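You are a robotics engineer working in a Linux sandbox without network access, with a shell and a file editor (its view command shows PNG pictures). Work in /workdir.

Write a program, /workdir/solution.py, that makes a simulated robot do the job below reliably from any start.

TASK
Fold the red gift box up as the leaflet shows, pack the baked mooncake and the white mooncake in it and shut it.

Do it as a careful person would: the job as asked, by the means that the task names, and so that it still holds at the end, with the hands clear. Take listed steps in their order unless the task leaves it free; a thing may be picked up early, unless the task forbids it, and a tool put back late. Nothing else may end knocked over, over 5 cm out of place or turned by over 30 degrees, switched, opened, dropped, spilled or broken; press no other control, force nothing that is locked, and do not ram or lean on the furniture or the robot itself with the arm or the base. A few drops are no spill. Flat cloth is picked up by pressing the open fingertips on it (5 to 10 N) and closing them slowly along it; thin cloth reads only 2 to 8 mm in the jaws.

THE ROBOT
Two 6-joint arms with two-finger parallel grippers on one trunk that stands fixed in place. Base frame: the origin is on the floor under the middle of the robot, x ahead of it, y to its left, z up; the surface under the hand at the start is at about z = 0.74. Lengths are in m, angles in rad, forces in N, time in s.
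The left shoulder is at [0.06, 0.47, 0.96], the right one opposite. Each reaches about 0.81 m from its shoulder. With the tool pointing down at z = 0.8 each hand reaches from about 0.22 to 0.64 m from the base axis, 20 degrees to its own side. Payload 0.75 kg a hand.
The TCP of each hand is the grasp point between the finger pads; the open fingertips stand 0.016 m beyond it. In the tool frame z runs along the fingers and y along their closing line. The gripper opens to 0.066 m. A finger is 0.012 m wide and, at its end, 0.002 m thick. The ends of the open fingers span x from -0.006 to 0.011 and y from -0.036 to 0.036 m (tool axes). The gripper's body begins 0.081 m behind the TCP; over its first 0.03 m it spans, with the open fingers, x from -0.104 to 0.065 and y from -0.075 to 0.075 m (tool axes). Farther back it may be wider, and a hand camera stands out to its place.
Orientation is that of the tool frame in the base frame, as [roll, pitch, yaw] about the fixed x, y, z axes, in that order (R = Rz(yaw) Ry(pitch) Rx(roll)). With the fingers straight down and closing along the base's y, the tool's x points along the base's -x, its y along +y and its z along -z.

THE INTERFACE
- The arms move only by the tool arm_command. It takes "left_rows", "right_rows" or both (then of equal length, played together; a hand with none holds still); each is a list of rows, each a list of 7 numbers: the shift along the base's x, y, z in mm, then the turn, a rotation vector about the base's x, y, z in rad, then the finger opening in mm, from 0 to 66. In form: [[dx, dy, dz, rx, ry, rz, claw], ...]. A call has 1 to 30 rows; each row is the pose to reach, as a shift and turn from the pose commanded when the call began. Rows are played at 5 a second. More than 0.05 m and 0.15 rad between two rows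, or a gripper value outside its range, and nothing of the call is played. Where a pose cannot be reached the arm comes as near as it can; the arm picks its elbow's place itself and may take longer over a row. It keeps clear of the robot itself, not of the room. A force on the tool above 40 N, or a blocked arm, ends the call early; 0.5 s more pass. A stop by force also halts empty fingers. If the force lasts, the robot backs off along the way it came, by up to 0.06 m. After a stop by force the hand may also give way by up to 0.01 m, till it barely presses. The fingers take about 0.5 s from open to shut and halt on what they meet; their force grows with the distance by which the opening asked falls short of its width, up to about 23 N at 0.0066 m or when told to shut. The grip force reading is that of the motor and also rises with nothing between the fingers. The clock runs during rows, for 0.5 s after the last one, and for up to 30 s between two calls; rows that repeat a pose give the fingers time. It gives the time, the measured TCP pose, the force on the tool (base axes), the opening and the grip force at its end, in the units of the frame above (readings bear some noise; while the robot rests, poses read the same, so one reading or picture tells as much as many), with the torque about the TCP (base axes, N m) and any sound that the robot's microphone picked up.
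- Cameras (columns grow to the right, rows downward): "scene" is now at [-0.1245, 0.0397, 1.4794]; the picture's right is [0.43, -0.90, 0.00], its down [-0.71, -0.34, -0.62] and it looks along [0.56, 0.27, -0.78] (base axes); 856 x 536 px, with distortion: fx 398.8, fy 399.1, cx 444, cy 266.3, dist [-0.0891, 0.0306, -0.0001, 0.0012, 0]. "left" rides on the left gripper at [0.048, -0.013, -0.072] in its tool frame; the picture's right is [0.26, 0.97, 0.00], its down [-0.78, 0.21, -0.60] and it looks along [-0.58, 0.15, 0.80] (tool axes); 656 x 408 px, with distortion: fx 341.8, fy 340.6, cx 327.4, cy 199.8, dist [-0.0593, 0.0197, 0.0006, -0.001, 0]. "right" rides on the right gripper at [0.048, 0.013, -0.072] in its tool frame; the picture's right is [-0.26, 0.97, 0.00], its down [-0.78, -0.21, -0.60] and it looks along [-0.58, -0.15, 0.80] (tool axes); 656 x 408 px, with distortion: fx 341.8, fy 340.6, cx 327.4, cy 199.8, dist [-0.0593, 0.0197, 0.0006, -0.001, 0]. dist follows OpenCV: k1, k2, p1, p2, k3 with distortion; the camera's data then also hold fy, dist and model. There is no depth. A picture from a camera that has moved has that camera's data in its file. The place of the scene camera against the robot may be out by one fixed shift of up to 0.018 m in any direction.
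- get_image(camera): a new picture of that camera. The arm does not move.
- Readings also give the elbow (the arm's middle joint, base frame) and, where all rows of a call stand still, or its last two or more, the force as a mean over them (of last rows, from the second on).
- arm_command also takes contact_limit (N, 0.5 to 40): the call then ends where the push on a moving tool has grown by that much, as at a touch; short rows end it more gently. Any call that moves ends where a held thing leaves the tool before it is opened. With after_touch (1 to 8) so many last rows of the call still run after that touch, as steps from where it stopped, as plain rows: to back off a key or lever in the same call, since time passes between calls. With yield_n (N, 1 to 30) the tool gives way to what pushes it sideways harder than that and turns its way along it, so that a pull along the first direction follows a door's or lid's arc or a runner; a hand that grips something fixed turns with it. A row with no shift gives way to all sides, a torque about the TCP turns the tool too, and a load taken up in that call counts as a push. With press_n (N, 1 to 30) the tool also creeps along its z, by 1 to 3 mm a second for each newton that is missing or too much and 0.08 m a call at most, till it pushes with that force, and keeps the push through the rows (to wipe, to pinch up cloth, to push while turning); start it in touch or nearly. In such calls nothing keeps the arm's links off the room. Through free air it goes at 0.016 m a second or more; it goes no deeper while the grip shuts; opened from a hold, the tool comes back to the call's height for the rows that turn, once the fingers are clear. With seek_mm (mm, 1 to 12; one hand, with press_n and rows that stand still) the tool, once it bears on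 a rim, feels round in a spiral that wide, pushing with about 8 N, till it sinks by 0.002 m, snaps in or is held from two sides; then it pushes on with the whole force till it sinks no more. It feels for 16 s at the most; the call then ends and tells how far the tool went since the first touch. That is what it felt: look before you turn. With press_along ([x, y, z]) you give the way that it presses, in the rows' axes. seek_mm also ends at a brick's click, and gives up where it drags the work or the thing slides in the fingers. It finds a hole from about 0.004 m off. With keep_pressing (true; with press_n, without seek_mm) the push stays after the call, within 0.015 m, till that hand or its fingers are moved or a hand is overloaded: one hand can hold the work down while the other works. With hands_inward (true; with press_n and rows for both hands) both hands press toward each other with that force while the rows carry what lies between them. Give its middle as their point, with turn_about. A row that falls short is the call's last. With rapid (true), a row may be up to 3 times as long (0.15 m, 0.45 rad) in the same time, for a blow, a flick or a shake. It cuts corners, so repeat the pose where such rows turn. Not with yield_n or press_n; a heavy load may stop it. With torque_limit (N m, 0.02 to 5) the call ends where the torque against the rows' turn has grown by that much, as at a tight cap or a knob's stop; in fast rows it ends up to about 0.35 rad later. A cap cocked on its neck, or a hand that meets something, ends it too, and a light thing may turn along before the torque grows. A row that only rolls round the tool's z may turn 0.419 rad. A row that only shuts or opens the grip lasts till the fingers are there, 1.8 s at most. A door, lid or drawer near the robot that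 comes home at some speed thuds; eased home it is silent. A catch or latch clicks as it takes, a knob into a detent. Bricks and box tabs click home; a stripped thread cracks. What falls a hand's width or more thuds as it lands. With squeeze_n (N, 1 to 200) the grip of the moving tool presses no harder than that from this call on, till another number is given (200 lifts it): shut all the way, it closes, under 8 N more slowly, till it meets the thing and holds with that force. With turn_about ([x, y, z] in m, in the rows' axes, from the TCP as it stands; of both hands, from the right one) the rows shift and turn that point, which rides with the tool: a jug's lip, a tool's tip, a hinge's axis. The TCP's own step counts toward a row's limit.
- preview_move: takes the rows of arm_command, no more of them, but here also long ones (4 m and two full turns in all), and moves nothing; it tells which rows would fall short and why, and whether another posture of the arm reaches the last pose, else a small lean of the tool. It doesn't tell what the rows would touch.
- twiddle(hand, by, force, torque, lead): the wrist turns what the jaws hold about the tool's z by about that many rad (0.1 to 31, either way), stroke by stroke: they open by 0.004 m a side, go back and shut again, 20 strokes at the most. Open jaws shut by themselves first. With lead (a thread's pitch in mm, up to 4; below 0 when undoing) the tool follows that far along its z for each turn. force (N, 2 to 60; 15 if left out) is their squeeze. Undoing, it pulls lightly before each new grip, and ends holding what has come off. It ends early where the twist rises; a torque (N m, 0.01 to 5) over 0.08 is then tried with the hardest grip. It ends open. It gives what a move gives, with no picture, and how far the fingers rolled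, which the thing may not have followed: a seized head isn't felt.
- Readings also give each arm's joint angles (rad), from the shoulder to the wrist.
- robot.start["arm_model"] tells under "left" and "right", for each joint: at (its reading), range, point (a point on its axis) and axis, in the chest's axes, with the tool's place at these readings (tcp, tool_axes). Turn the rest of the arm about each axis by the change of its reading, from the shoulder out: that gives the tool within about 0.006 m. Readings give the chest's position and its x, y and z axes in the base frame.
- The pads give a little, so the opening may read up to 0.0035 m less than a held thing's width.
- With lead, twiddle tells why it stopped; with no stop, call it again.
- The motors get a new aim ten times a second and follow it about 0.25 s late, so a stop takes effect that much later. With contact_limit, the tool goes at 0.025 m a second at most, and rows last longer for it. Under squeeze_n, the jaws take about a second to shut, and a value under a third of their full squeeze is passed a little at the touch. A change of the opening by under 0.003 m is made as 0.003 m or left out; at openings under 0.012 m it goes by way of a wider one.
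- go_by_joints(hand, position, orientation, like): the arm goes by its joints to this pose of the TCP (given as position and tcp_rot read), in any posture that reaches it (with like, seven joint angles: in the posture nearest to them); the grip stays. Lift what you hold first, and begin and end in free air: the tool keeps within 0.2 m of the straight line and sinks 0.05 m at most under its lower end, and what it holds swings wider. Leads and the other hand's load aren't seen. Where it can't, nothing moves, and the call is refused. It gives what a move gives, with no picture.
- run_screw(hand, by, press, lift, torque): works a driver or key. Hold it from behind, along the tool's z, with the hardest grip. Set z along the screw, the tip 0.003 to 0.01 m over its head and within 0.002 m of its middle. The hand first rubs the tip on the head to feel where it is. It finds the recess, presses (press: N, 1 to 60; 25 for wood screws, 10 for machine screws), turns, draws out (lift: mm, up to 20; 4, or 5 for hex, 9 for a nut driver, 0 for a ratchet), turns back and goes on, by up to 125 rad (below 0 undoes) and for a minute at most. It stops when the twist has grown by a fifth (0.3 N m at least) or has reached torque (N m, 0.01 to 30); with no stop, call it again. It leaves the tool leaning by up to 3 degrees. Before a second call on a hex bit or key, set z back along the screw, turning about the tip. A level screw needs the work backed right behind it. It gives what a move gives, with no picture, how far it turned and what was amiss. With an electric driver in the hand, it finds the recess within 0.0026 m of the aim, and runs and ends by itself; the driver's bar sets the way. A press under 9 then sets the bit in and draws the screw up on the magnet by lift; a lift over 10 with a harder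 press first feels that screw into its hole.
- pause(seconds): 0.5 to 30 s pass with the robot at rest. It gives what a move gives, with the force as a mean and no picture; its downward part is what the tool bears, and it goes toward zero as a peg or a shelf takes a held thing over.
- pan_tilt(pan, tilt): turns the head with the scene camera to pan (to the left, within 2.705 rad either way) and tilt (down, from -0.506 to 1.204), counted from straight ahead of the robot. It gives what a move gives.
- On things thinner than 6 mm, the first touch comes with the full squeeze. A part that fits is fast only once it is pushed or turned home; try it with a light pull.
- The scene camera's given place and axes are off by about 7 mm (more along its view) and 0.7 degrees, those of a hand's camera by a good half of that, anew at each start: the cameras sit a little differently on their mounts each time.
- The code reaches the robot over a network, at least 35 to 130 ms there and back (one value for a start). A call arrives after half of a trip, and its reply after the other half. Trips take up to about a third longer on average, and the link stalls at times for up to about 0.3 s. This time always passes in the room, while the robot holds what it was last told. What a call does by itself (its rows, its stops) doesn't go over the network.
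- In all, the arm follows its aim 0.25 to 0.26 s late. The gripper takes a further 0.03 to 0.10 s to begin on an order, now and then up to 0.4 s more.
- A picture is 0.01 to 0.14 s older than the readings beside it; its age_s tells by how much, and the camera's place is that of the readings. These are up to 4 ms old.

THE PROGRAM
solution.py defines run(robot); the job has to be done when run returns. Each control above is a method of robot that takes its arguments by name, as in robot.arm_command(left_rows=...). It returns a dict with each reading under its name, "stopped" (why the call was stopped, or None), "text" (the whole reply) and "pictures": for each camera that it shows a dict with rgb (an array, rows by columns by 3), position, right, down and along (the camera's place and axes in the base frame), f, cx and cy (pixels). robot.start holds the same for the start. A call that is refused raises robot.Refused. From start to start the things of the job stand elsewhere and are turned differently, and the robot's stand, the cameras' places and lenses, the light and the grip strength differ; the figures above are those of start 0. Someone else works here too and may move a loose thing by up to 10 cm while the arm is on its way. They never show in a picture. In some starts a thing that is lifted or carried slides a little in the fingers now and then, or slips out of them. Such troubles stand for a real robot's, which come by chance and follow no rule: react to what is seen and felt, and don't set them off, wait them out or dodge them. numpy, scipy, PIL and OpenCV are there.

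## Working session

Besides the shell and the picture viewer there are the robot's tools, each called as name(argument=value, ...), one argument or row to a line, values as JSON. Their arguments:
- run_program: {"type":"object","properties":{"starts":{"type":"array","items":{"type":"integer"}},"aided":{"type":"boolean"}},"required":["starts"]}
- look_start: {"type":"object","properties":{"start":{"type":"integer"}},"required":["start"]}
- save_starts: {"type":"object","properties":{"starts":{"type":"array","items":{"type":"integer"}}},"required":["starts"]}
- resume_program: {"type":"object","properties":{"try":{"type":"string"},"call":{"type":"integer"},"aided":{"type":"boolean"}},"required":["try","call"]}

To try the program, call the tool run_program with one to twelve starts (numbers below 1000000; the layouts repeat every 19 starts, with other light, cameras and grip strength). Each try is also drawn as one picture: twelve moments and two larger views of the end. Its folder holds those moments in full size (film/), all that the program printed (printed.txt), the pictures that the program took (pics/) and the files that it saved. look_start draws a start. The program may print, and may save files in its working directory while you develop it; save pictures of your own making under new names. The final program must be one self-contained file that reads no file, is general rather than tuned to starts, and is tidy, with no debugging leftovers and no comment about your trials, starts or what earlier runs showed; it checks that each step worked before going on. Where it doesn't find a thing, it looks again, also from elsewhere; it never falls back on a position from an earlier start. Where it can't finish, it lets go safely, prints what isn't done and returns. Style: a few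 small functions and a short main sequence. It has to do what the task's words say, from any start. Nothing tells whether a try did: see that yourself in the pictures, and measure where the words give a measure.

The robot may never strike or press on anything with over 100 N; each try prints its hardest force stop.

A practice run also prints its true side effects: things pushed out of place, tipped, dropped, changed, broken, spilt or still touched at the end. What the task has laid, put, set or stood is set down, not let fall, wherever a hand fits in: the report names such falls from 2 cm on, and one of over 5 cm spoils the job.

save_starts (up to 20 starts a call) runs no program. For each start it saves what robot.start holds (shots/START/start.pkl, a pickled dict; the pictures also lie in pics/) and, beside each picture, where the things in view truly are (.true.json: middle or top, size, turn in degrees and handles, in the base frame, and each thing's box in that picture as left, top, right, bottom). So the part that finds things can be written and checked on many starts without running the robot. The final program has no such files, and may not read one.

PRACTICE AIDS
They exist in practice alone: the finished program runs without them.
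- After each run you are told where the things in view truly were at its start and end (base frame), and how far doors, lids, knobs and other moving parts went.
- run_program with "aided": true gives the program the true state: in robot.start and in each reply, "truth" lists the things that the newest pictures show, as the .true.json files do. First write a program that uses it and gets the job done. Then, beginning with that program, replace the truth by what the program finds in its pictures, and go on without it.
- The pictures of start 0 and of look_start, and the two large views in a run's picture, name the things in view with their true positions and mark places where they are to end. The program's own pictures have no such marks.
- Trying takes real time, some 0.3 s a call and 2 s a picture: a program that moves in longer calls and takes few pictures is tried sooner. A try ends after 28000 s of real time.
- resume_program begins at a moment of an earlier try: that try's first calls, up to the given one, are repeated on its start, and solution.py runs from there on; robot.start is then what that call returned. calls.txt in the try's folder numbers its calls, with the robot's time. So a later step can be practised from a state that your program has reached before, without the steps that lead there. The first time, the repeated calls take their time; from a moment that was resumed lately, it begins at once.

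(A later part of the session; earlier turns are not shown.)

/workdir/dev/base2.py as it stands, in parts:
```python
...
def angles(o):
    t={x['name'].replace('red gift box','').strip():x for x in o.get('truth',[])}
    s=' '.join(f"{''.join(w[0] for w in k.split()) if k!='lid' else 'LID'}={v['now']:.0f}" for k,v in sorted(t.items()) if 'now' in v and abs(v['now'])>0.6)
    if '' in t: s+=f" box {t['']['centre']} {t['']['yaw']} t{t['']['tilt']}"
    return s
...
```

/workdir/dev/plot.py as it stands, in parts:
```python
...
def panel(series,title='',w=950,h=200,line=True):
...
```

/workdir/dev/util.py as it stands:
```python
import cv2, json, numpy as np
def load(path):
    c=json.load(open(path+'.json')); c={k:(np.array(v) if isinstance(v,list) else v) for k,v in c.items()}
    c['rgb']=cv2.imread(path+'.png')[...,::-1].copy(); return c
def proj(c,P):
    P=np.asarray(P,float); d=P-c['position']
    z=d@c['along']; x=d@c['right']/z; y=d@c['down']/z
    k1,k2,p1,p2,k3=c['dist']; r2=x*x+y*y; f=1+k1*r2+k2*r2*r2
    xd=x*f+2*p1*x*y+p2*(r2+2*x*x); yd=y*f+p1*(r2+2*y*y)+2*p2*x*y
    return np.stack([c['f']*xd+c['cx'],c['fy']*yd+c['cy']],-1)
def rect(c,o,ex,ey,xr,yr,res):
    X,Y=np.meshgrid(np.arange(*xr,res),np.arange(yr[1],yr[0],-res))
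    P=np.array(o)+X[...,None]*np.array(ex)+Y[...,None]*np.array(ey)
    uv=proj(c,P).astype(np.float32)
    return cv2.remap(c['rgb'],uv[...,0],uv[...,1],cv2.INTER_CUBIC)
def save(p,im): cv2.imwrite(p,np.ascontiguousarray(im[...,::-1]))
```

View /tmp/a.png

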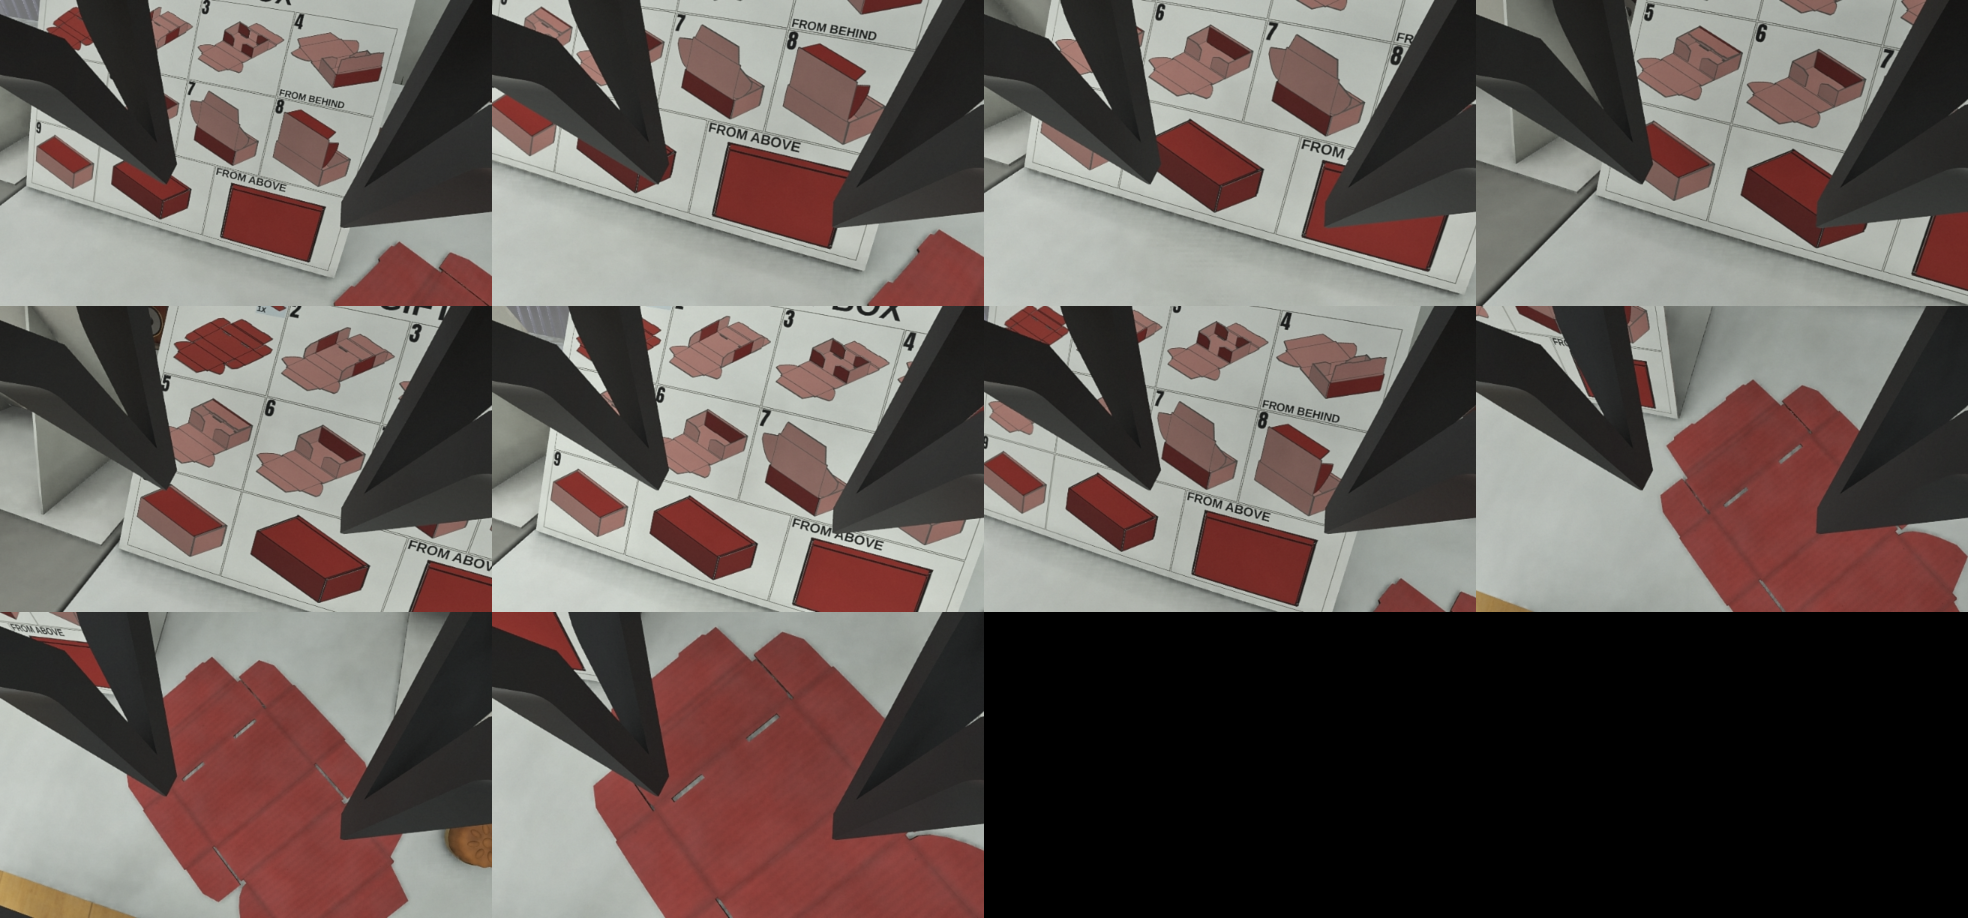

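```bash
cd /workdir; cat > dev/e5.py <<'E'
def run(robot):
    ey=np.array([0.208,0.978,0])
    def mv(y,z,n=4,g=66):
        o=robot.arm_command(right_rows=[[*map(float,(ey*y+[0,0,z])*i/n),0,0,0,g] for i in range(1,n+1)])
        o2=robot.get_image(camera='scene')
        print(y,z,np.array(o['right_position']),o['right_wrist_force'],o['stopped'],angles(o2))
    for y,z in ((3,8),(5,8),(7,8),(8,8),(10,8),(10,6),(10,4),(10,2),(10,0),(10,-2)): mv(y,z)
    for y,z in ((-20,0),(-30,0),(-40,0),(-30,40)): mv(y,z)
    for i in range(3): print(angles(robot.pause(seconds=10)))
E
cat dev/k.py dev/base2.py dev/e5.py > solution.py
```

```text
(no output)
```

resume_program(
  try="005_start16",
  call=23,
  aided=true,
)

```text
start 16: the program ran to its end; ended at 79 s after 31 calls; force stops 0; side effects: gift box is still touched; picture: runs/013_start16/film.png
truly, at the start (base frame, m): red gift box middle [0.441, 0.205, 0.741], turned -12.0 degrees; baked mooncake middle [0.414, -0.09, 0.755], turned -27.0 degrees; red gift box inside top [0.441, 0.207, 0.743], turned -12.0 degrees; white mooncake middle [0.461, -0.22, 0.755], turned -89.0 degrees; red gift box left front ear middle [0.32, 0.152, 0.741], turned to -0.0 degrees (shut 90.0, open 0.0); red gift box left side middle [0.336, 0.228, 0.741], turned to -0.0 degrees (shut 90.0, open 0.0); red gift box front wall middle [0.425, 0.13, 0.741], turned to -0.0 degrees (shut 90.0, open 0.0); red gift box wall top middle [0.419, 0.102, 0.741], turned to -0.0 degrees (shut 90.0, open 0.0); red gift box inner wall middle [0.413, 0.074, 0.741], turned to -0.0 degrees (shut 90.0, open 0.0); red gift box left back ear middle [0.353, 0.303, 0.741], turned to 0.0 degrees (shut 90.0, open 0.0); red gift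 box back wall middle [0.457, 0.281, 0.741], turned to -0.0 degrees (shut 90.0, open 0.0); red gift box left lid wing middle [0.381, 0.373, 0.741], turned to 0.0 degrees (shut 90.0, open 0.0); red gift box right front ear middle [0.529, 0.107, 0.741], turned to -0.0 degrees (shut 90.0, open 0.0); red gift box right side middle [0.546, 0.183, 0.741], turned to -0.0 degrees (shut 90.0, open 0.0); red gift box lid middle [0.473, 0.351, 0.741], turned to -0.0 degrees (shut 90.0, open 0.0); red gift box right back ear middle [0.562, 0.258, 0.741], turned to 0.0 degrees (shut 90.0, open 0.0)
truly, at the end (base frame, m): red gift box middle [0.446, 0.209, 0.741], turned -11.0 degrees; baked mooncake middle [0.414, -0.09, 0.755], turned -27.0 degrees; red gift box inside top [0.446, 0.21, 0.743], turned -11.0 degrees; white mooncake middle [0.461, -0.22, 0.755], turned -89.0 degrees; red gift box back wall middle [0.461, 0.285, 0.741], turned to 0.0 degrees (shut 90.0, open 0.0); red gift box front wall middle [0.431, 0.133, 0.742], turned to 0.1 degrees (shut 90.0, open 0.0); red gift box left side middle [0.341, 0.23, 0.742], turned to 0.0 degrees (shut 90.0, open 0.0); red gift box left back ear middle [0.356, 0.305, 0.742], turned to 0.1 degrees (shut 90.0, open 0.0); red gift box right side middle [0.551, 0.188, 0.742], turned to 0.0 degrees (shut 90.0, open 0.0); red gift box right back ear middle [0.566, 0.263, 0.742], turned to 0.0 degrees (shut 90.0, open 0.0); red gift box lid middle [0.476, 0.355, 0.742], turned to -0.0 degrees (shut 90.0, open 0.0); red gift box wall top middle [0.425, 0.105, 0.742], turned to -0.1 degrees (shut 90.0, open 0.0); red gift box inner wall middle [0.419, 0.077, 0.742], turned to 0.0 degrees (shut 90.0, open 0.0); red gift box left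 front ear middle [0.326, 0.154, 0.742], turned to -0.0 degrees (shut 90.0, open 0.0); red gift box left lid wing middle [0.383, 0.376, 0.742], turned to 0.0 degrees (shut 90.0, open 0.0); red gift box right front ear middle [0.536, 0.112, 0.742], turned to -0.0 degrees (shut 90.0, open 0.0)
truly, parts that move: red gift box left front ear turns from 90 (shut) to 0 (open) degrees: -0 at the start, -0 to -0 on the way, -0 at the end; red gift box left side turns from 90 (shut) to 0 (open) degrees: -0 at the start, -0 to -0 on the way, 0 at the end; red gift box front wall turns from 90 (shut) to 0 (open) degrees: -0 at the start, -0 to 11.6 on the way, 0.1 at the end; red gift box wall top turns from 90 (shut) to 0 (open) degrees: -0 at the start, -0.1 to 13.9 on the way, -0.1 at the end; red gift box inner wall turns from 90 (shut) to 0 (open) degrees: -0 at the start, -0 to 13.2 on the way, 0 at the end; red gift box left back ear turns from 90 (shut) to 0 (open) degrees: 0 at the start, 0 to 0.1 on the way, 0.1 at the end; red gift box back wall turns from 90 (shut) to 0 (open) degrees: -0 at the start, -0 to -0 on the way, 0 at the end; red gift box left lid wing turns from 90 (shut) to 0 (open) degrees: 0 at the start, 0 to 0 on the way, 0 at the end
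3 8 [0.4259 0.0769 0.7935] [-8.5, -14.5, 1.9] None fw=8 iw=7 wt=8 box [0.444, 0.208, 0.741] -12.0 t0
5 8 [0.4277 0.0811 0.803 ] [-6.7, -13.4, 2.4] None fw=11 iw=10 wt=11 box [0.445, 0.208, 0.741] -11.0 t0
7 8 [0.4278 0.0811 0.803 ] [-6.9, -13.5, 1.9] None fw=11 iw=10 wt=11 box [0.445, 0.208, 0.741] -11.0 t0
8 8 [0.4281 0.0815 0.8045] [-4.5, -11.6, 1.4] None fw=12 iw=10 wt=11 box [0.445, 0.208, 0.741] -11.0 t0
10 8 [0.4286 0.0813 0.8041] [2.7, -2.5, 2.1] None fw=11 iw=10 wt=11 box [0.445, 0.208, 0.741] -11.0 t0
10 6 [0.4288 0.082  0.8044] [-3.6, -11.3, 1.7] None fw=11 iw=11 wt=12 box [0.445, 0.209, 0.741] -11.0 t0
10 4 [0.4283 0.081  0.8008] [-1.1, -7.1, 0.8] None fw=9 iw=11 wt=12 box [0.445, 0.209, 0.741] -11.0 t0
10 2 [0.4285 0.083  0.8061] [-5.8, -11.7, 2.0] None fw=10 iw=12 wt=13 box [0.445, 0.209, 0.741] -11.0 t0
10 0 [0.4288 0.083  0.8042] [4.9, 0.9, 2.7] None fw=9 iw=13 wt=14 box [0.446, 0.209, 0.741] -11.0 t0
10 -2 [0.429  0.0833 0.8042] [-3.9, -10.6, 1.6] None fw=9 iw=13 wt=14 box [0.446, 0.209, 0.741] -11.0 t0
-20 0 [0.4066 0.0783 0.7991] [8.7, 13.7, -2.5] None  box [0.446, 0.209, 0.741] -11.0 t0
-30 0 [0.4013 0.0498 0.8012] [6.8, 10.5, -2.3] None  box [0.446, 0.209, 0.741] -11.0 t0
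-40 0 [0.3928 0.0104 0.8042] [5.9, 7.9, -2.8] None  box [0.446, 0.209, 0.741] -11.0 t0
-30 40 [ 0.3889 -0.0164  0.8456] [5.1, 6.8, -2.8] None  box [0.446, 0.209, 0.741] -11.0 t0
 box [0.446, 0.209, 0.741] -11.0 t0
 box [0.446, 0.209, 0.741] -11.0 t0
 box [0.446, 0.209, 0.741] -11.0 t0
```

```bash
cd /workdir; python3 - <<'E'
import sys,pickle; sys.path.insert(0,'dev')
from util import *
ims=[]
for f in ['runs/003_start0/fing_left_66.pkl','runs/003_start0/fing_left_18.pkl','runs/012_start16/cal_left_3.pkl','runs/012_start15/cal_right_2.pkl']:
    d=pickle.load(open(f,'rb')); c=d[0] if isinstance(d,tuple) else d
    im=c['rgb']; im=(255*(im/255)**0.6).astype(np.uint8)
    ims.append(cv2.resize(im,None,fx=1.5,fy=1.5,interpolation=cv2.INTER_CUBIC))
print({k:v for k,v in c.items() if k!='rgb'})
save('/tmp/a.png',np.vstack([np.hstack(ims[:2]),np.hstack(ims[2:])]))
E
```

```text
{'position': array([0.2369, 0.0465, 0.9538]), 'right': array([0.5001, 0.6861, 0.5285]), 'down': array([ 0.5415, -0.7239,  0.4274]), 'along': array([ 0.6759,  0.0724, -0.7335]), 'f': 341.8, 'cx': 327.4, 'cy': 199.8, 'fy': 340.6, 'dist': array([-0.0593,  0.0197,  0.0006, -0.001 ,  0.    ]), 'model': 'radial', 'age_s': 0.02}
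```

View /tmp/a.png

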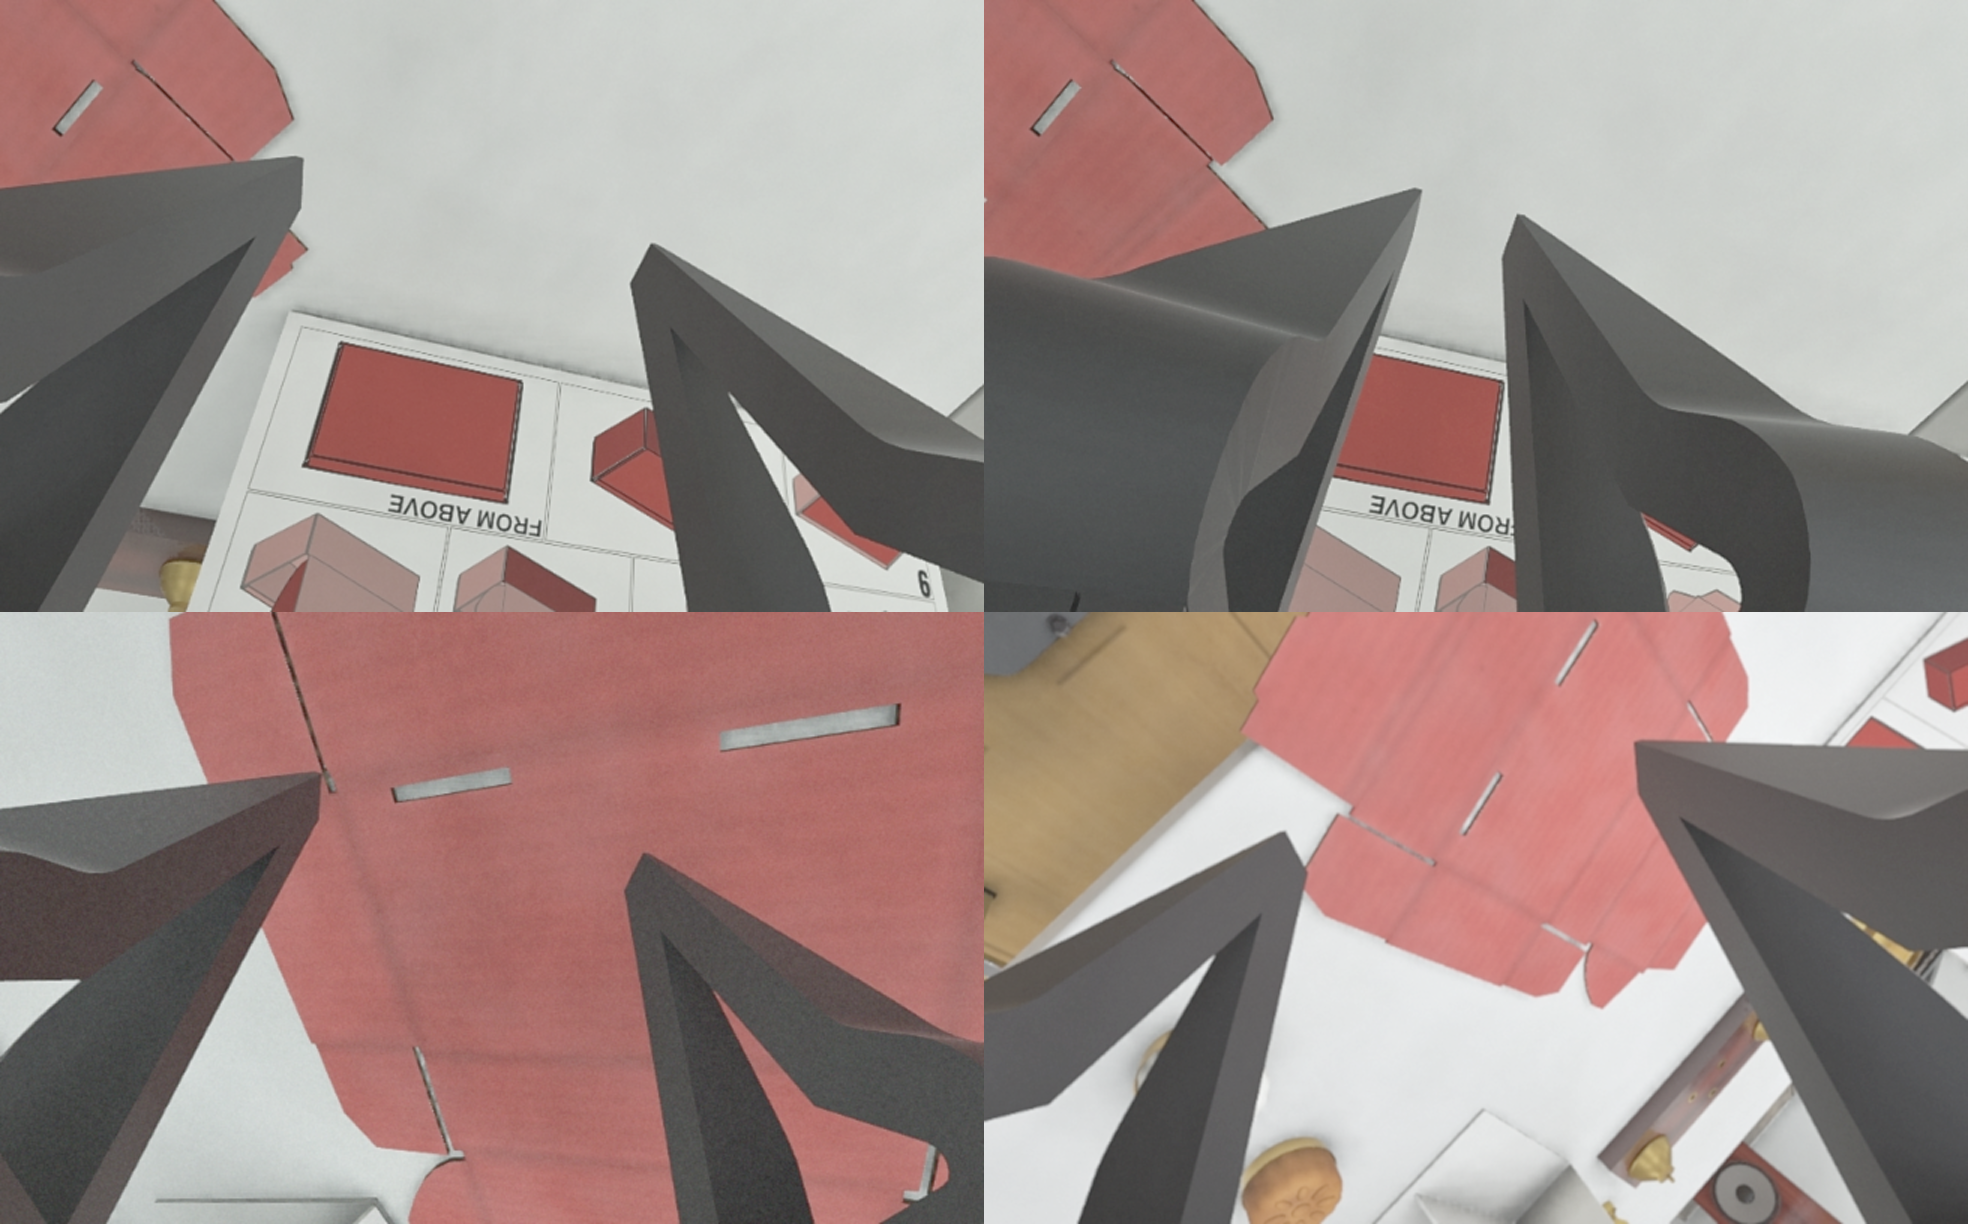

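```bash
cd /workdir; cat > dev/geom.py <<'E'
import cv2
import numpy as np
from scipy.spatial.transform import Rotation

X, Y, Z = np.eye(3)
TABLE = 740.0                      # all lengths are in mm


def unit(v):
    v = np.asarray(v, float)
    return v / np.linalg.norm(v)


def rot(axis, degrees):
    return cv2.Rodrigues(unit(axis) * np.radians(degrees))[0]


def rotvec(R):
    return Rotation.from_matrix(R).as_rotvec()


def frame(R=np.eye(3), p=(0, 0, 0)):
    T = np.eye(4)
    T[:3, :3], T[:3, 3] = R, p
    return T


def about(point, R):
    return frame(R, point - R @ point)


def nudge(point, step):
    """A shift step[:3] with a turn step[3:] about the point."""
    return frame(p=step[:3]) @ about(point, cv2.Rodrigues(np.array(step[3:], float))[0])


def apply(T, points):
    return np.asarray(points, float) @ T[:3, :3].T + T[:3, 3]


inv = np.linalg.inv
E
cat > dev/box.py <<'E'

# ---------------------------------------------------------------- the box
# Box frame: origin on the table under the middle of the bottom, y toward the lid.
CARD = 2.9


def mirrored(half):
    return half + [(-x, y) for x, y in reversed(half)]


def make_panels():
    """name: (parent, point on the hinge, direction away from the hinge, outline), lying flat."""
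    panels = {
        'bottom': (None, (0, 0), (0, 1), mirrored([(81.5, -51.6), (81.5, 51.6)])),
        'front': ('bottom', (0, -51.6), (0, -1), mirrored([(82.5, -102.8), (82.5, -51.6)])),
        'top': ('front', (0, -102.8), (0, -1), mirrored([(79, -109.6), (79, -102.8)])),
        'inner': ('top', (0, -109.6), (0, -1), mirrored(
            [(28, -158), (29, -161), (61, -161), (62, -158), (77, -158), (79, -109.6)])),
        'back': ('bottom', (0, 51.6), (0, 1), mirrored([(79, 51.6), (79, 102.6)])),
        'lid': ('back', (0, 102.6), (0, 1), mirrored([(76.9, 102.6), (76.9, 195.6)])),
        'flap': ('lid', (0, 195.6), (0, 1), mirrored([(73, 195.6), (71, 222), (60, 237.7)])),
    }
    for s, mark in ((1, '+'), (-1, '-')):
        for name, parent, hinge, away, outline in (
                ('side', 'bottom', (81.5, 0), (1, 0), [(81.5, -48.2), (132.5, -48.2), (132.5, 48.2), (81.5, 48.2)]),
                ('fear', 'side' + mark, (106, -48.2), (0, -1),
                 [(83.5, -48.2), (83.5, -105.5), (118.5, -105.5), (129, -86.5), (130, -48.2)]),
                ('bear', 'side' + mark, (106, 48.2), (0, 1),
                 [(130, 48.2), (129, 86.5), (118.5, 105.5), (83.5, 105.5), (83.5, 48.2)]),
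                ('wing', 'lid', (76.9, 150), (1, 0),
                 [(76.9, 110), (90, 113), (103, 125), (113, 143), (119, 162), (119, 178), (76.9, 189)])):
            panels[name + mark] = (parent, (s * hinge[0], hinge[1]), (s * away[0], away[1]),
                                   [(s * x, y) for x, y in outline][::s])
    return panels


PANELS = make_panels()
E
cat > /tmp/t1.py <<'E'
import sys,pickle,glob,json; sys.path.insert(0,'dev')
exec(open('dev/geom.py').read()); exec(open('dev/box.py').read())
np.set_printoptions(precision=2,suppress=True,linewidth=200)
for f in ['runs/003_start0/fing_left_66.pkl','runs/012_start16/cal_left_3.pkl','runs/012_start15/cal_right_2.pkl','runs/012_start9/cal_right_2.pkl','runs/012_start9/cal_left_2.pkl','runs/012_start9/cal_scene.pkl']:
    d=pickle.load(open(f,'rb')); c=d[0] if isinstance(d,tuple) else d
    L=np.log(cv2.blur(c['rgb'],(3,3)).astype(np.float32)+8); a=L[...,0]-L[...,1]; b=L[...,1]-L[...,2]
    m=(a-np.maximum(b,0))>0.4
    print(f,m.mean(),np.percentile(a[m],[5,50,95]),np.percentile(b[m],[5,50,95]),np.percentile(c['rgb'][m],[5,50,95],axis=0).ravel())
import itertools
for i in range(19):
  for cam in ('scene','left','right'):
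    im=cv2.imread(f'shots/{i}/pics/000_{cam}.png')[...,::-1]
    t=[t for t in json.load(open(f'shots/{i}/pics/000_{cam}.true.json'))['things'] if t['name']=='red gift box']
    if not t: continue
    l,tp,r,bt=t[0]['box']; p=im[max(tp,0):bt,max(l,0):r].reshape(-1,3).astype(float); L=np.log(p+8); a=L[:,0]-L[:,1]; m=a>0.3
    if m.sum()>50: print(i,cam[0],np.median(p[m],0),np.round(np.median(a[m]),2),np.round(np.median((L[:,1]-L[:,2])[m]),2),end=' | ')
  print()
E
python3 /tmp/t1.py
```

```text
runs/003_start0/fing_left_66.pkl 0.13180371233859398 [0.59 0.69 0.9 ] [0.04 0.07 0.11] [ 79.  36.  33. 127.  61.  57. 139.  68.  64.]
runs/012_start16/cal_left_3.pkl 0.5725131516021043 [0.61 0.68 0.73] [0.03 0.05 0.07] [124.  58.  54. 136.  65.  61. 150.  74.  70.]
runs/012_start15/cal_right_2.pkl 0.23666905786704925 [0.61 0.69 0.75] [0.02 0.04 0.05] [167.  80.  76. 183.  88.  84. 196.  97.  93.]
runs/012_start9/cal_right_2.pkl 0.17449037541846008 [0.64 0.72 0.77] [0.07 0.08 0.1 ] [147.  66.  60. 167.  77.  70. 177.  85.  78.]
runs/012_start9/cal_left_2.pkl 0.2817992288378766 [0.65 0.72 0.78] [0.06 0.08 0.09] [147.  67.  62. 168.  77.  71. 176.  84.  78.]
runs/012_start9/cal_scene.pkl 0.0365702155112289 [0.54 0.69 0.77] [0.07 0.1  0.2 ] [ 75.  36.  29. 180.  84.  76. 191.  93.  85.]
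0 s [129.  61.  59.] 0.69 0.04 | 0 l [125.  59.  55.] 0.68 0.06 | 0 r [121.  56.  54.] 0.69 0.05 | 
1 s [166.  75.  70.] 0.74 0.05 | 1 l [181.  86.  83.] 0.69 0.02 | 1 r [163.  78.  75.] 0.68 0.04 | 
2 s [144.  63.  56.] 0.76 0.1 | 2 l [137.  62.  56.] 0.72 0.09 | 2 r [157.  71.  63.] 0.74 0.11 | 
3 s [161.  75.  72.] 0.71 0.04 | 3 l [135.  61.  58.] 0.73 0.04 | Traceback (most recent call last):
  File "/tmp/t1.py", line 15, in <module>
    l,tp,r,bt=t[0]['box']; p=im[max(tp,0):bt,max(l,0):r].reshape(-1,3).astype(float); L=np.log(p+8); a=L[:,0]-L[:,1]; m=a>0.3
              ~~~~^^^^^^^
KeyError: 'box'
```

```bash
cd /workdir; cat >> dev/box.py <<'E'
SLOTS = [[(s * x, y) for x, y in ((27, -47), (27, -42.5), (63, -42.5), (63, -47))][::s] for s in (1, -1)]


def fold(angles):
    """The frame of each panel in the box frame, at these hinge angles."""
    frames = {}
    for name, (parent, hinge, away, _) in PANELS.items():
        turn = rot(np.cross((*away, 0), Z), angles.get(name, 0))
        frames[name] = frames.get(parent, np.eye(4)) @ about(np.array((*hinge, CARD / 2)), turn)
    return frames


def make_outline():
    """Points along all edges: panel, place, outward normal, and the crease on which each lies."""
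    rows = []
    for name, (_, _, _, outline) in PANELS.items():
        for loop in [outline] + (SLOTS if name == 'bottom' else []):
            for a, b in zip(np.array(loop), np.roll(loop, -1, 0)):
                count = int(np.linalg.norm(b - a) / 3)
                normal = np.cross((*unit(b - a), 0), Z) if count else None
                for point in np.linspace(a, b, count + 2)[1:-1]:
                    crease = [n for n, (parent, hinge, away, _) in PANELS.items() if parent and name in (n, parent)
                              and abs(np.dot(point - hinge, away)) < 0.1]
                    rows.append((name, (*point, CARD / 2), normal, crease[0] if crease else ''))
    return [np.array(column) for column in zip(*rows)]


def make_chart():
    """Which panel covers each square millimetre of the flat blank."""
    chart = np.full((500, 500), -1, np.int32)
    for i, (_, _, _, outline) in enumerate(PANELS.values()):
        cv2.fillPoly(chart, [np.int32(np.round(outline)) + 250], i)
    return chart


OUTLINE, CHART = make_outline(), make_chart()


def hidden(points, eye, frames):
    """Which of these points (box frame) lie behind a panel."""
    behind = np.zeros(len(points), bool)
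    for i, T in enumerate(frames.values()):
        p, e = apply(inv(T), points) - Z * CARD / 2, apply(inv(T), eye) - Z * CARD / 2
        share = p[:, 2] / (p[:, 2] - e[2] + 1e-9)
        hit = np.clip(p + share[:, None] * (e - p) + 250.5, 0, 499).astype(int)
        behind |= (share > 0) & (share < 1) & (abs(p[:, 2]) > 0.2) & (CHART[hit[:, 1], hit[:, 0]] == i)
    return behind


def visible_edges(eye, angles):
    """The edge points seen from the eye: their panels, places and normals in the panels' own frames."""
    names, points, normals, creases = OUTLINE
    frames, points = fold(angles), points.copy()
    for name, T in frames.items():
        points[names == name, 2] += CARD / 2 * np.sign(apply(inv(T), eye)[2] - CARD / 2)
    bent = np.array([not c or angles.get(c, 0) > 40 for c in creases])
    keep = bent & ~hidden(carry(frames, names, points), eye, frames)
    return names[keep], points[keep], normals[keep]


def carry(frames, names, points):
    placed = np.empty_like(points)
    for name, T in frames.items():
        placed[names == name] = apply(T, points[names == name])
    return placed
E
cat > dev/vis.py <<'E'

# ---------------------------------------------------------------- pictures
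class View:
    """A picture with its camera, and maps of what is red card and what is dark robot."""

    def __init__(self, picture):
        self.pose = frame(np.array([picture[k] for k in ('right', 'down', 'along')]).T,
                          np.array(picture['position']) * 1000)
        self.focal = np.array([picture['f'], picture.get('fy', picture['f'])])
        self.middle = np.array([picture['cx'], picture['cy']])
        self.dist = np.array(picture.get('dist', np.zeros(5)))
        self.rgb = cv2.GaussianBlur(np.float32(picture['rgb']), (0, 0), 0.8)
        self.log = np.log(self.rgb + 8)
        r, g, b = self.log.transpose(2, 0, 1)
        self.red = np.clip((r - g - np.maximum(g - b, 0) - 0.28) / 0.2, 0, 1)
        light = self.rgb.max(2)
        dark = (light < 0.5 * np.percentile(light, 97)) & (self.red < 0.3)
        self.dark = np.float32(cv2.morphologyEx(np.uint8(dark), cv2.MORPH_OPEN, np.ones((7, 7))))

    def pixels(self, points):
        """Points in the camera's frame to pixels."""
        depth = np.maximum(points[..., 2], 5)
        x, y = np.clip(points[..., 0] / depth, -2, 2), np.clip(points[..., 1] / depth, -2, 2)
        k1, k2, p1, p2, _ = self.dist
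        rr = x * x + y * y
        gain = 1 + k1 * rr + k2 * rr * rr
        return self.middle + self.focal * np.stack([x * gain + 2 * p1 * x * y + p2 * (rr + 2 * x * x),
                                                    y * gain + 2 * p2 * x * y + p1 * (rr + 2 * y * y)], -1)

    def rays(self, pixels):
        K = np.array([[self.focal[0], 0, self.middle[0]], [0, self.focal[1], self.middle[1]], [0, 0, 1]])
        flat = cv2.undistortPoints(np.float64(pixels).reshape(-1, 1, 2), K, self.dist)[:, 0]
        return np.c_[flat, np.ones(len(flat))]

    def sample(self, image, pixels):
        return cv2.remap(image, np.float32(pixels), None, cv2.INTER_LINEAR, borderMode=cv2.BORDER_REPLICATE)

    def holds(self, pixels, margin=3):
        return ((pixels > margin) & (pixels < np.array(self.red.shape[::-1]) - margin)).all(-1)

    def card_edges(self, pixels, normals, reach):
        """How strongly red card ends at each whole step along the normals, within the reach."""
        line = pixels[:, None] + np.arange(-reach - 4, reach + 5)[None, :, None] * normals[:, None]
        log, red, dark = (self.sample(image, line) for image in (self.log, self.red, self.dark))
        step = np.linalg.norm(log[:, 5:-3] - log[:, 3:-5], axis=2)
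        return step * red[:, 2:-6] * (1 - np.maximum(dark[:, 8:], dark[:, 6:-2])) * self.holds(line[:, 4:-4])


def peaks(strength, floor):
    """For each row the offset of the best peak from the middle, near ones preferred, and whether there is one."""
    reach = strength.shape[1] // 2
    offsets = np.arange(-reach, reach + 1)
    a, b, c = strength[:, :-2], strength[:, 1:-1], strength[:, 2:]
    worth = np.where((b >= a) & (b > c) & (b > floor), np.minimum(b, 0.5), 0) * (1 - 0.7 * abs(offsets[1:-1]) / reach)
    rows, best = np.arange(len(b)), worth.argmax(1)
    a, b, c = a[rows, best], b[rows, best], c[rows, best]
    return offsets[best + 1] + 0.5 * (a - c) / np.minimum(a - 2 * b + c, -1e-6), worth[rows, best] > 0


def image_edges(view, points, tangents, outward):
    """Pixels and outward image normals of edge points given in the camera's frame."""
    pixels = view.pixels(points)
    normals = (view.pixels(points + tangents) - pixels)[:, ::-1] * (1, -1)
    normals *= np.sign(((view.pixels(points + outward) - pixels) * normals).sum(1))[:, None]
    return pixels, normals / (np.linalg.norm(normals, axis=1)[:, None] + 1e-9)


def box_edges(view, box, angles):
    """The box's edges as they should appear; box is its frame in the camera's frame."""
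    names, points, normals = visible_edges(inv(box)[:3, 3], angles)
    frames = {name: box @ T for name, T in fold(angles).items()}
    placed = carry(frames, names, points)
    pixels, across = image_edges(view, placed, carry(frames, names, points + np.cross(normals, Z)) - placed,
                                 carry(frames, names, points + normals) - placed)
    keep = view.holds(pixels) & (placed[:, 2] > 20)
    return names[keep], points[keep], pixels[keep], across[keep]


def fit_box(view, box, angles, free=(), pivot=None, spread=(8, 3), reaches=(40, 40, 24, 14, 8, 5, 3, 3)):
    """Move the box (a frame in the camera's frame) and its free hinges onto the picture's edges."""
    pivot = box[:3, 3] if pivot is None else pivot
    sigma = np.r_[[spread[0]] * 3, [np.radians(spread[1])] * 3, [10] * len(free)]

    def state(x):
        x = x * sigma
        return nudge(pivot, x[:6]) @ box, {**angles, **{n: angles.get(n, 0) + d for n, d in zip(free, x[6:])}}

    def project(x):
        T, bends = state(x)
        return view.pixels(apply(T, carry(fold(bends), names, points)))

    x = np.zeros(len(sigma))
    for reach in reaches:
        names, points, pixels, normals = box_edges(view, *state(x))
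        if len(names) < 10:
            return box, angles, None
        offset, found = peaks(view.card_edges(pixels, normals, reach), 0.08)
        J = np.stack([((project(x + 0.01 * e) - pixels) * normals).sum(1) / 0.01 for e in np.eye(len(x))], 1)
        step, scale = np.zeros(len(x)), max(reach / 6, 0.6)
        for _ in range(8):
            weight = found / (scale ** 2 + (offset - J @ step) ** 2) / 6
            H = J.T @ (J * weight[:, None]) + np.eye(len(x))
            step = np.linalg.solve(H, J.T @ (weight * offset) - x)
        x += step
    good = found & (abs(offset - J @ step) < 1.2)
    open_ = view.sample(view.dark, (pixels + 3 * normals)[None])[0] + view.sample(view.dark, (pixels - 3 * normals)[None])[0] < 0.1
    return (*state(x), dict(share=good.sum() / max(open_.sum(), 1), count=good.sum(), cov=inv(H) * np.outer(sigma, sigma),
                            names=names, points=points, res=offset - J @ step, found=found, pixels=pixels, normals=normals))
E
cat > dev/show.py <<'E'
def draw(view, box, angles, info=None, zoom=1.5, text=''):
    im=(255*(np.clip(view.rgb,0,255)/255)**0.7).astype(np.uint8)
    im=cv2.resize(im,None,fx=zoom,fy=zoom,interpolation=cv2.INTER_CUBIC)
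    if info is not None:
        for p,r,f in zip(info['pixels'],info['res'],info['found']):
            cv2.circle(im,tuple(np.int32(((p+0.5)*zoom-0.5)*16)),20,(0,255,0) if f and abs(r)<1.2 else (255,255,0) if f else (0,0,255),-1,cv2.LINE_AA,4)
    elif box is not None:
        for p in box_edges(view,box,angles)[2]: cv2.circle(im,tuple(np.int32(((p+0.5)*zoom-0.5)*16)),20,(0,255,255),-1,cv2.LINE_AA,4)
    cv2.putText(im,text,(5,18),0,0.55,(0,255,255),2)
    return im
def sheet(ims,cols,path='/tmp/a.png'):
    h=max(i.shape[0] for i in ims); w=max(i.shape[1] for i in ims)
    ims=[np.pad(i,((0,h-i.shape[0]),(0,w-i.shape[1]),(0,0))) for i in ims]
    while len(ims)%cols: ims.append(ims[0]*0)
    cv2.imwrite(path,np.vstack([np.hstack(ims[i:i+cols]) for i in range(0,len(ims),cols)])[...,::-1])
E
cat > /tmp/t2.py <<'E'
import sys,pickle,glob,json,time
for f in 'geom box vis show'.split(): exec(open(f'dev/{f}.py').read())
np.set_printoptions(precision=2,suppress=True,linewidth=200)
TP=json.load(open('dev/trueposes.json'))
out=[];ims=[]
for s in (16,15,9):
    x,y,yaw=TP[s]; B=frame(rot(Z,np.degrees(yaw)),(x*1000,y*1000,TABLE))
    for h,n in (('left',20),('right',14)):
        for i in range(n):
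            c,o,t=pickle.load(open(f'runs/012_start{s}/cal_{h}_{i}.pkl','rb')); v=View(c); t0=time.time()
            b,a,info=fit_box(v,inv(v.pose)@B,{},pivot=np.array([0,0,100.]),spread=(12,4))
            C=B@inv(b); d=C[:3,3]-v.pose[:3,3]; r=np.degrees(rotvec(C[:3,:3]@v.pose[:3,:3].T))
            if s==16: print(s,h,i,d,r,round(info['share'],2),info['count'],np.sqrt(np.diag(info['cov']))[:3],round(time.time()-t0,2))
            out.append((s,h,i,b,info,o,v.pose,B))
            if s==16 and i<3: ims.append(draw(v,b,a,info,1))
pickle.dump(out,open('/tmp/cal.pkl','wb')); sheet(ims,3)
print(np.array([o[4]['share'] for o in out]))
E
python3 /tmp/t2.py
```

```text
16 left 0 [0.97 9.58 5.95] [ 1.19  1.61 -5.67] 0.83 220 [0.49 0.67 0.49] 0.15
16 left 1 [-5.88  4.52  0.57] [-0.04 -2.25 -5.29] 0.75 273 [0.77 0.57 0.2 ] 0.16
16 left 2 [0.19 1.86 5.37] [-0.73 -0.31 -5.55] 0.77 287 [1.14 0.6  0.34] 0.16
16 left 3 [-9.16  4.38 -1.14] [ 1.15 -1.22 -5.73] 0.78 168 [0.37 0.15 0.3 ] 0.11
16 left 4 [-5.74  7.18  5.07] [-1.22 -1.96 -5.5 ] 0.72 171 [0.9  0.64 0.38] 0.16
16 left 5 [-6.71 10.47 -1.81] [ 0.03 -1.4  -5.96] 0.81 222 [0.63 0.35 0.26] 0.16
16 left 6 [-4.75  3.5   3.45] [-0.42 -1.19 -5.49] 0.61 176 [0.47 0.27 0.25] 0.16
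16 left 7 [-3.34  9.88  3.97] [-0.77 -0.88 -6.09] 0.79 228 [0.86 0.72 0.69] 0.16
16 left 8 [-4.66  4.92 -3.15] [-0.3  -2.72 -5.37] 0.81 232 [0.46 0.64 0.45] 0.15
16 left 9 [-5.05  4.36  0.21] [ 1.05 -1.64 -5.45] 0.75 315 [0.58 0.7  0.24] 0.17
16 left 10 [10.63  8.62  8.64] [ 1.97  1.63 -5.79] 0.78 350 [0.86 0.81 0.57] 0.17
16 left 11 [-0.41 -0.54  4.21] [ 0.35  0.51 -4.22] 0.52 71 [0.46 0.75 0.28] 0.15
16 left 12 [-8.75  3.19 -1.19] [ 2.07 -1.93 -4.71] 0.79 239 [0.52 0.57 0.3 ] 0.15
16 left 13 [-2.72  9.01  7.04] [-2.37 -0.62 -5.57] 0.78 167 [0.87 0.77 0.5 ] 0.15
16 left 14 [-2.48  3.82  5.04] [ 0.03  1.1  -5.77] 0.57 132 [0.35 0.34 0.46] 0.15
16 left 15 [-3.03  4.88  2.33] [ 2.27  1.09 -5.12] 0.76 289 [0.8  0.43 0.26] 0.16
16 left 16 [-0.68 -1.14  5.77] [-0.42  0.51 -5.83] 0.71 152 [0.58 0.33 0.22] 0.15
16 left 17 [-0.66 -0.56  4.77] [ 1.84  0.83 -6.25] 0.62 135 [1.26 1.01 1.1 ] 0.15
16 left 18 [-5.4   2.65  0.81] [ 2.42  1.16 -5.09] 0.8 276 [0.85 0.3  0.28] 0.16
16 left 19 [-6.03  6.11  3.17] [-0.57 -1.5  -5.67] 0.71 157 [0.25 0.27 0.18] 0.15
16 right 0 [ 8.16  9.67 -5.35] [ 1.07  0.2  -3.13] 0.77 275 [0.47 0.52 0.41] 0.17
16 right 1 [ 1.16 13.74 -5.75] [ 2.03  0.02 -1.7 ] 0.87 371 [0.45 0.45 0.24] 0.17
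16 right 2 [ 2.38 13.33 -5.21] [ 2.07  0.06 -1.97] 0.86 335 [0.28 0.41 0.2 ] 0.18
16 right 3 [ 7.17 11.42 -4.42] [ 1.75 -0.3  -2.52] 0.74 327 [0.17 0.24 0.25] 0.17
16 right 4 [ 0.87 14.39 -4.85] [ 1.18  0.01 -2.67] 0.76 389 [0.44 0.69 0.42] 0.17
16 right 5 [ 7.2  7.7 -2.1] [ 1.88 -0.11 -2.17] 0.84 217 [0.36 0.41 0.27] 0.16
16 right 6 [10.73  8.71  0.03] [ 1.9   0.69 -2.45] 0.8 350 [0.63 0.53 0.42] 0.16
16 right 7 [ 2.64 13.93 -4.92] [ 0.98 -0.04 -2.85] 0.74 363 [0.5  0.8  0.34] 0.17
16 right 8 [ 6.51 13.76 -6.41] [ 2.   -0.41 -2.77] 0.72 352 [0.51 0.49 0.46] 0.17
16 right 9 [-4.55 14.67 -7.04] [ 1.24 -0.05 -2.66] 0.78 428 [0.5  0.61 0.62] 0.18
16 right 10 [ 6.59  9.61 -7.68] [ 0.79 -0.09 -3.25] 0.72 230 [0.24 0.28 0.34] 0.17
16 right 11 [ 7.17  0.26 -6.15] [ 1.52  0.25 -2.3 ] 0.7 188 [0.77 0.89 0.52] 0.15
16 right 12 [ 3.56 14.38 -1.81] [ 1.53  0.37 -2.89] 0.82 404 [0.36 0.53 0.34] 0.17
16 right 13 [ 6.15  6.11 -1.9 ] [ 1.66  0.09 -1.16] 0.76 241 [0.41 0.39 0.25] 0.14
[0.83 0.75 0.77 0.78 0.72 0.81 0.61 0.79 0.81 0.75 0.78 0.52 0.79 0.78 0.57 0.76 0.71 0.62 0.8  0.71 0.77 0.87 0.86 0.74 0.76 0.84 0.8  0.74 0.72 0.78 0.72 0.7  0.82 0.76 0.69 0.69 0.72 0.67 0.77
 0.56 0.72 0.75 0.79 0.59 0.71 0.67 0.74 0.63 0.44 0.88 0.82 0.74 0.79 0.64 0.75 0.74 0.63 0.88 0.81 0.71 0.66 0.82 0.78 0.65 0.64 0.8  0.72 0.82 0.84 0.79 0.69 0.77 0.68 0.66 0.78 0.68 0.77 0.77
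 0.71 0.82 0.82 0.68 0.72 0.67 0.68 0.72 0.82 0.68 0.77 0.77 0.84 0.88 0.8  0.88 0.82 0.87 0.83 0.72 0.83 0.78 0.86 0.87]
```

View /tmp/a.png

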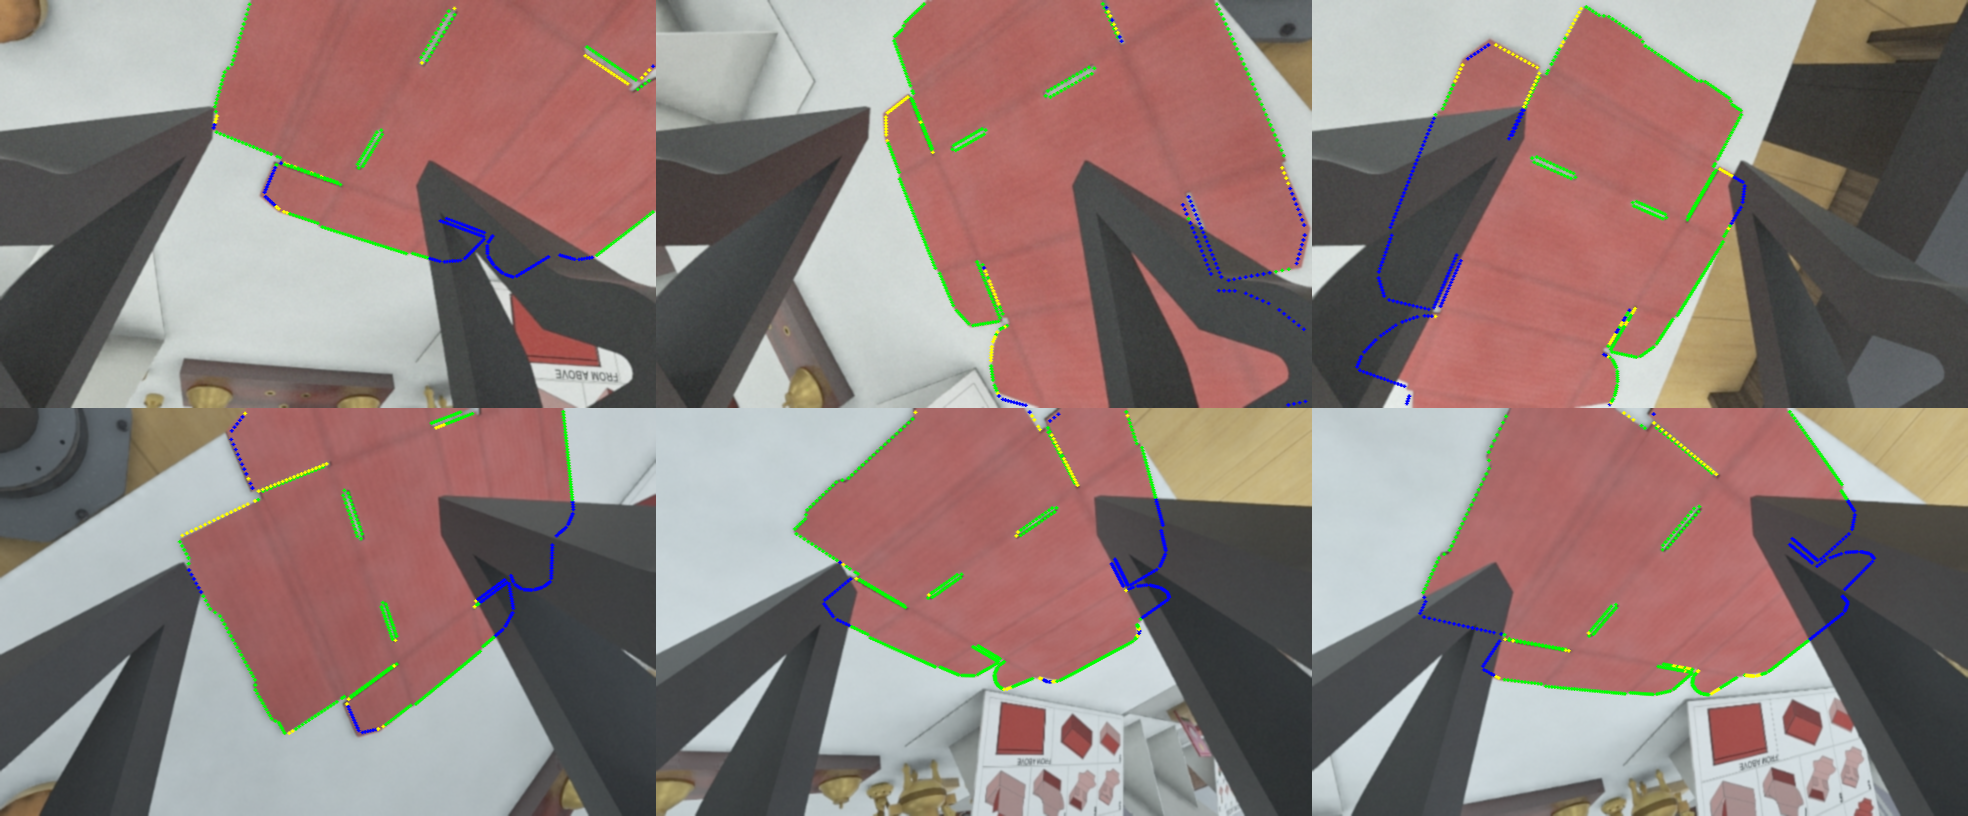

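```bash
cd /workdir; cat > /tmp/t3.py <<'E'
import sys,pickle,glob,json,time
for f in 'geom box vis show'.split(): exec(open(f'dev/{f}.py').read())
out=pickle.load(open('/tmp/cal.pkl','rb'))
res=0.2
xs=np.arange(0,140,res); ys=np.arange(-170,245,res)
Xg,Yg=np.meshgrid(xs,ys,indexing='ij'); acc=np.zeros(Xg.shape+(3,),np.float32); W=np.zeros(Xg.shape,np.float32)
for s,h,i,b,info,o,pose,B in out:
    if info['count']<150: continue
    v=View(pickle.load(open(f'runs/012_start{s}/cal_{h}_{i}.pkl','rb'))[0]); dk=cv2.dilate(v.dark,np.ones((9,9)))
    for m in (1,-1):
        P=apply(b,np.stack([m*Xg,Yg,Xg*0+CARD],-1)); uv=v.pixels(P); d=np.linalg.norm(P,axis=-1)
        w=v.holds(uv)*(1-v.sample(dk,uv))*(150/d)**4*(abs(P@b[:3,2])/d)**4
        im=v.sample(v.rgb,uv)*(160/np.median(v.rgb[...,0][v.red>0.9]))
        acc+=im*w[...,None]; W+=w
im=np.clip(acc/(W[...,None]+1e-9),0,255).astype(np.uint8); np.save('/tmp/mos.npy',im)
E
cat > /tmp/t3b.py <<'E'
for f in 'geom box vis show'.split(): exec(open(f'dev/{f}.py').read())
im=np.load('/tmp/mos.npy'); res=0.2
f=lambda x,y:(int(round((y+170)/res)),int(round(x/res)))
im2=im.copy()
for n,(p,hg,aw,o) in PANELS.items():
    cv2.polylines(im2,[np.int32([f(*q) for q in o])],True,(0,255,255),1)
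cv2.polylines(im2,[np.int32([f(*q) for q in SLOTS[0]])],True,(0,255,255),1)
for y in range(-160,245,10): cv2.line(im,f(0,y),f(3,y),(0,0,0)); cv2.line(im,f(137,y),f(140,y),(0,0,0)); cv2.putText(im,str(y),f(136,y-3),0,0.4,(0,0,0))
for x in range(0,140,10): cv2.line(im,f(x,-170),f(x,-167),(0,0,0)); cv2.putText(im,str(x),f(x+1,-167),0,0.4,(0,0,0))
sheet([im,im2],1)
E
python3 /tmp/t3.py; python3 /tmp/t3b.py
```

```text
(no output)
```

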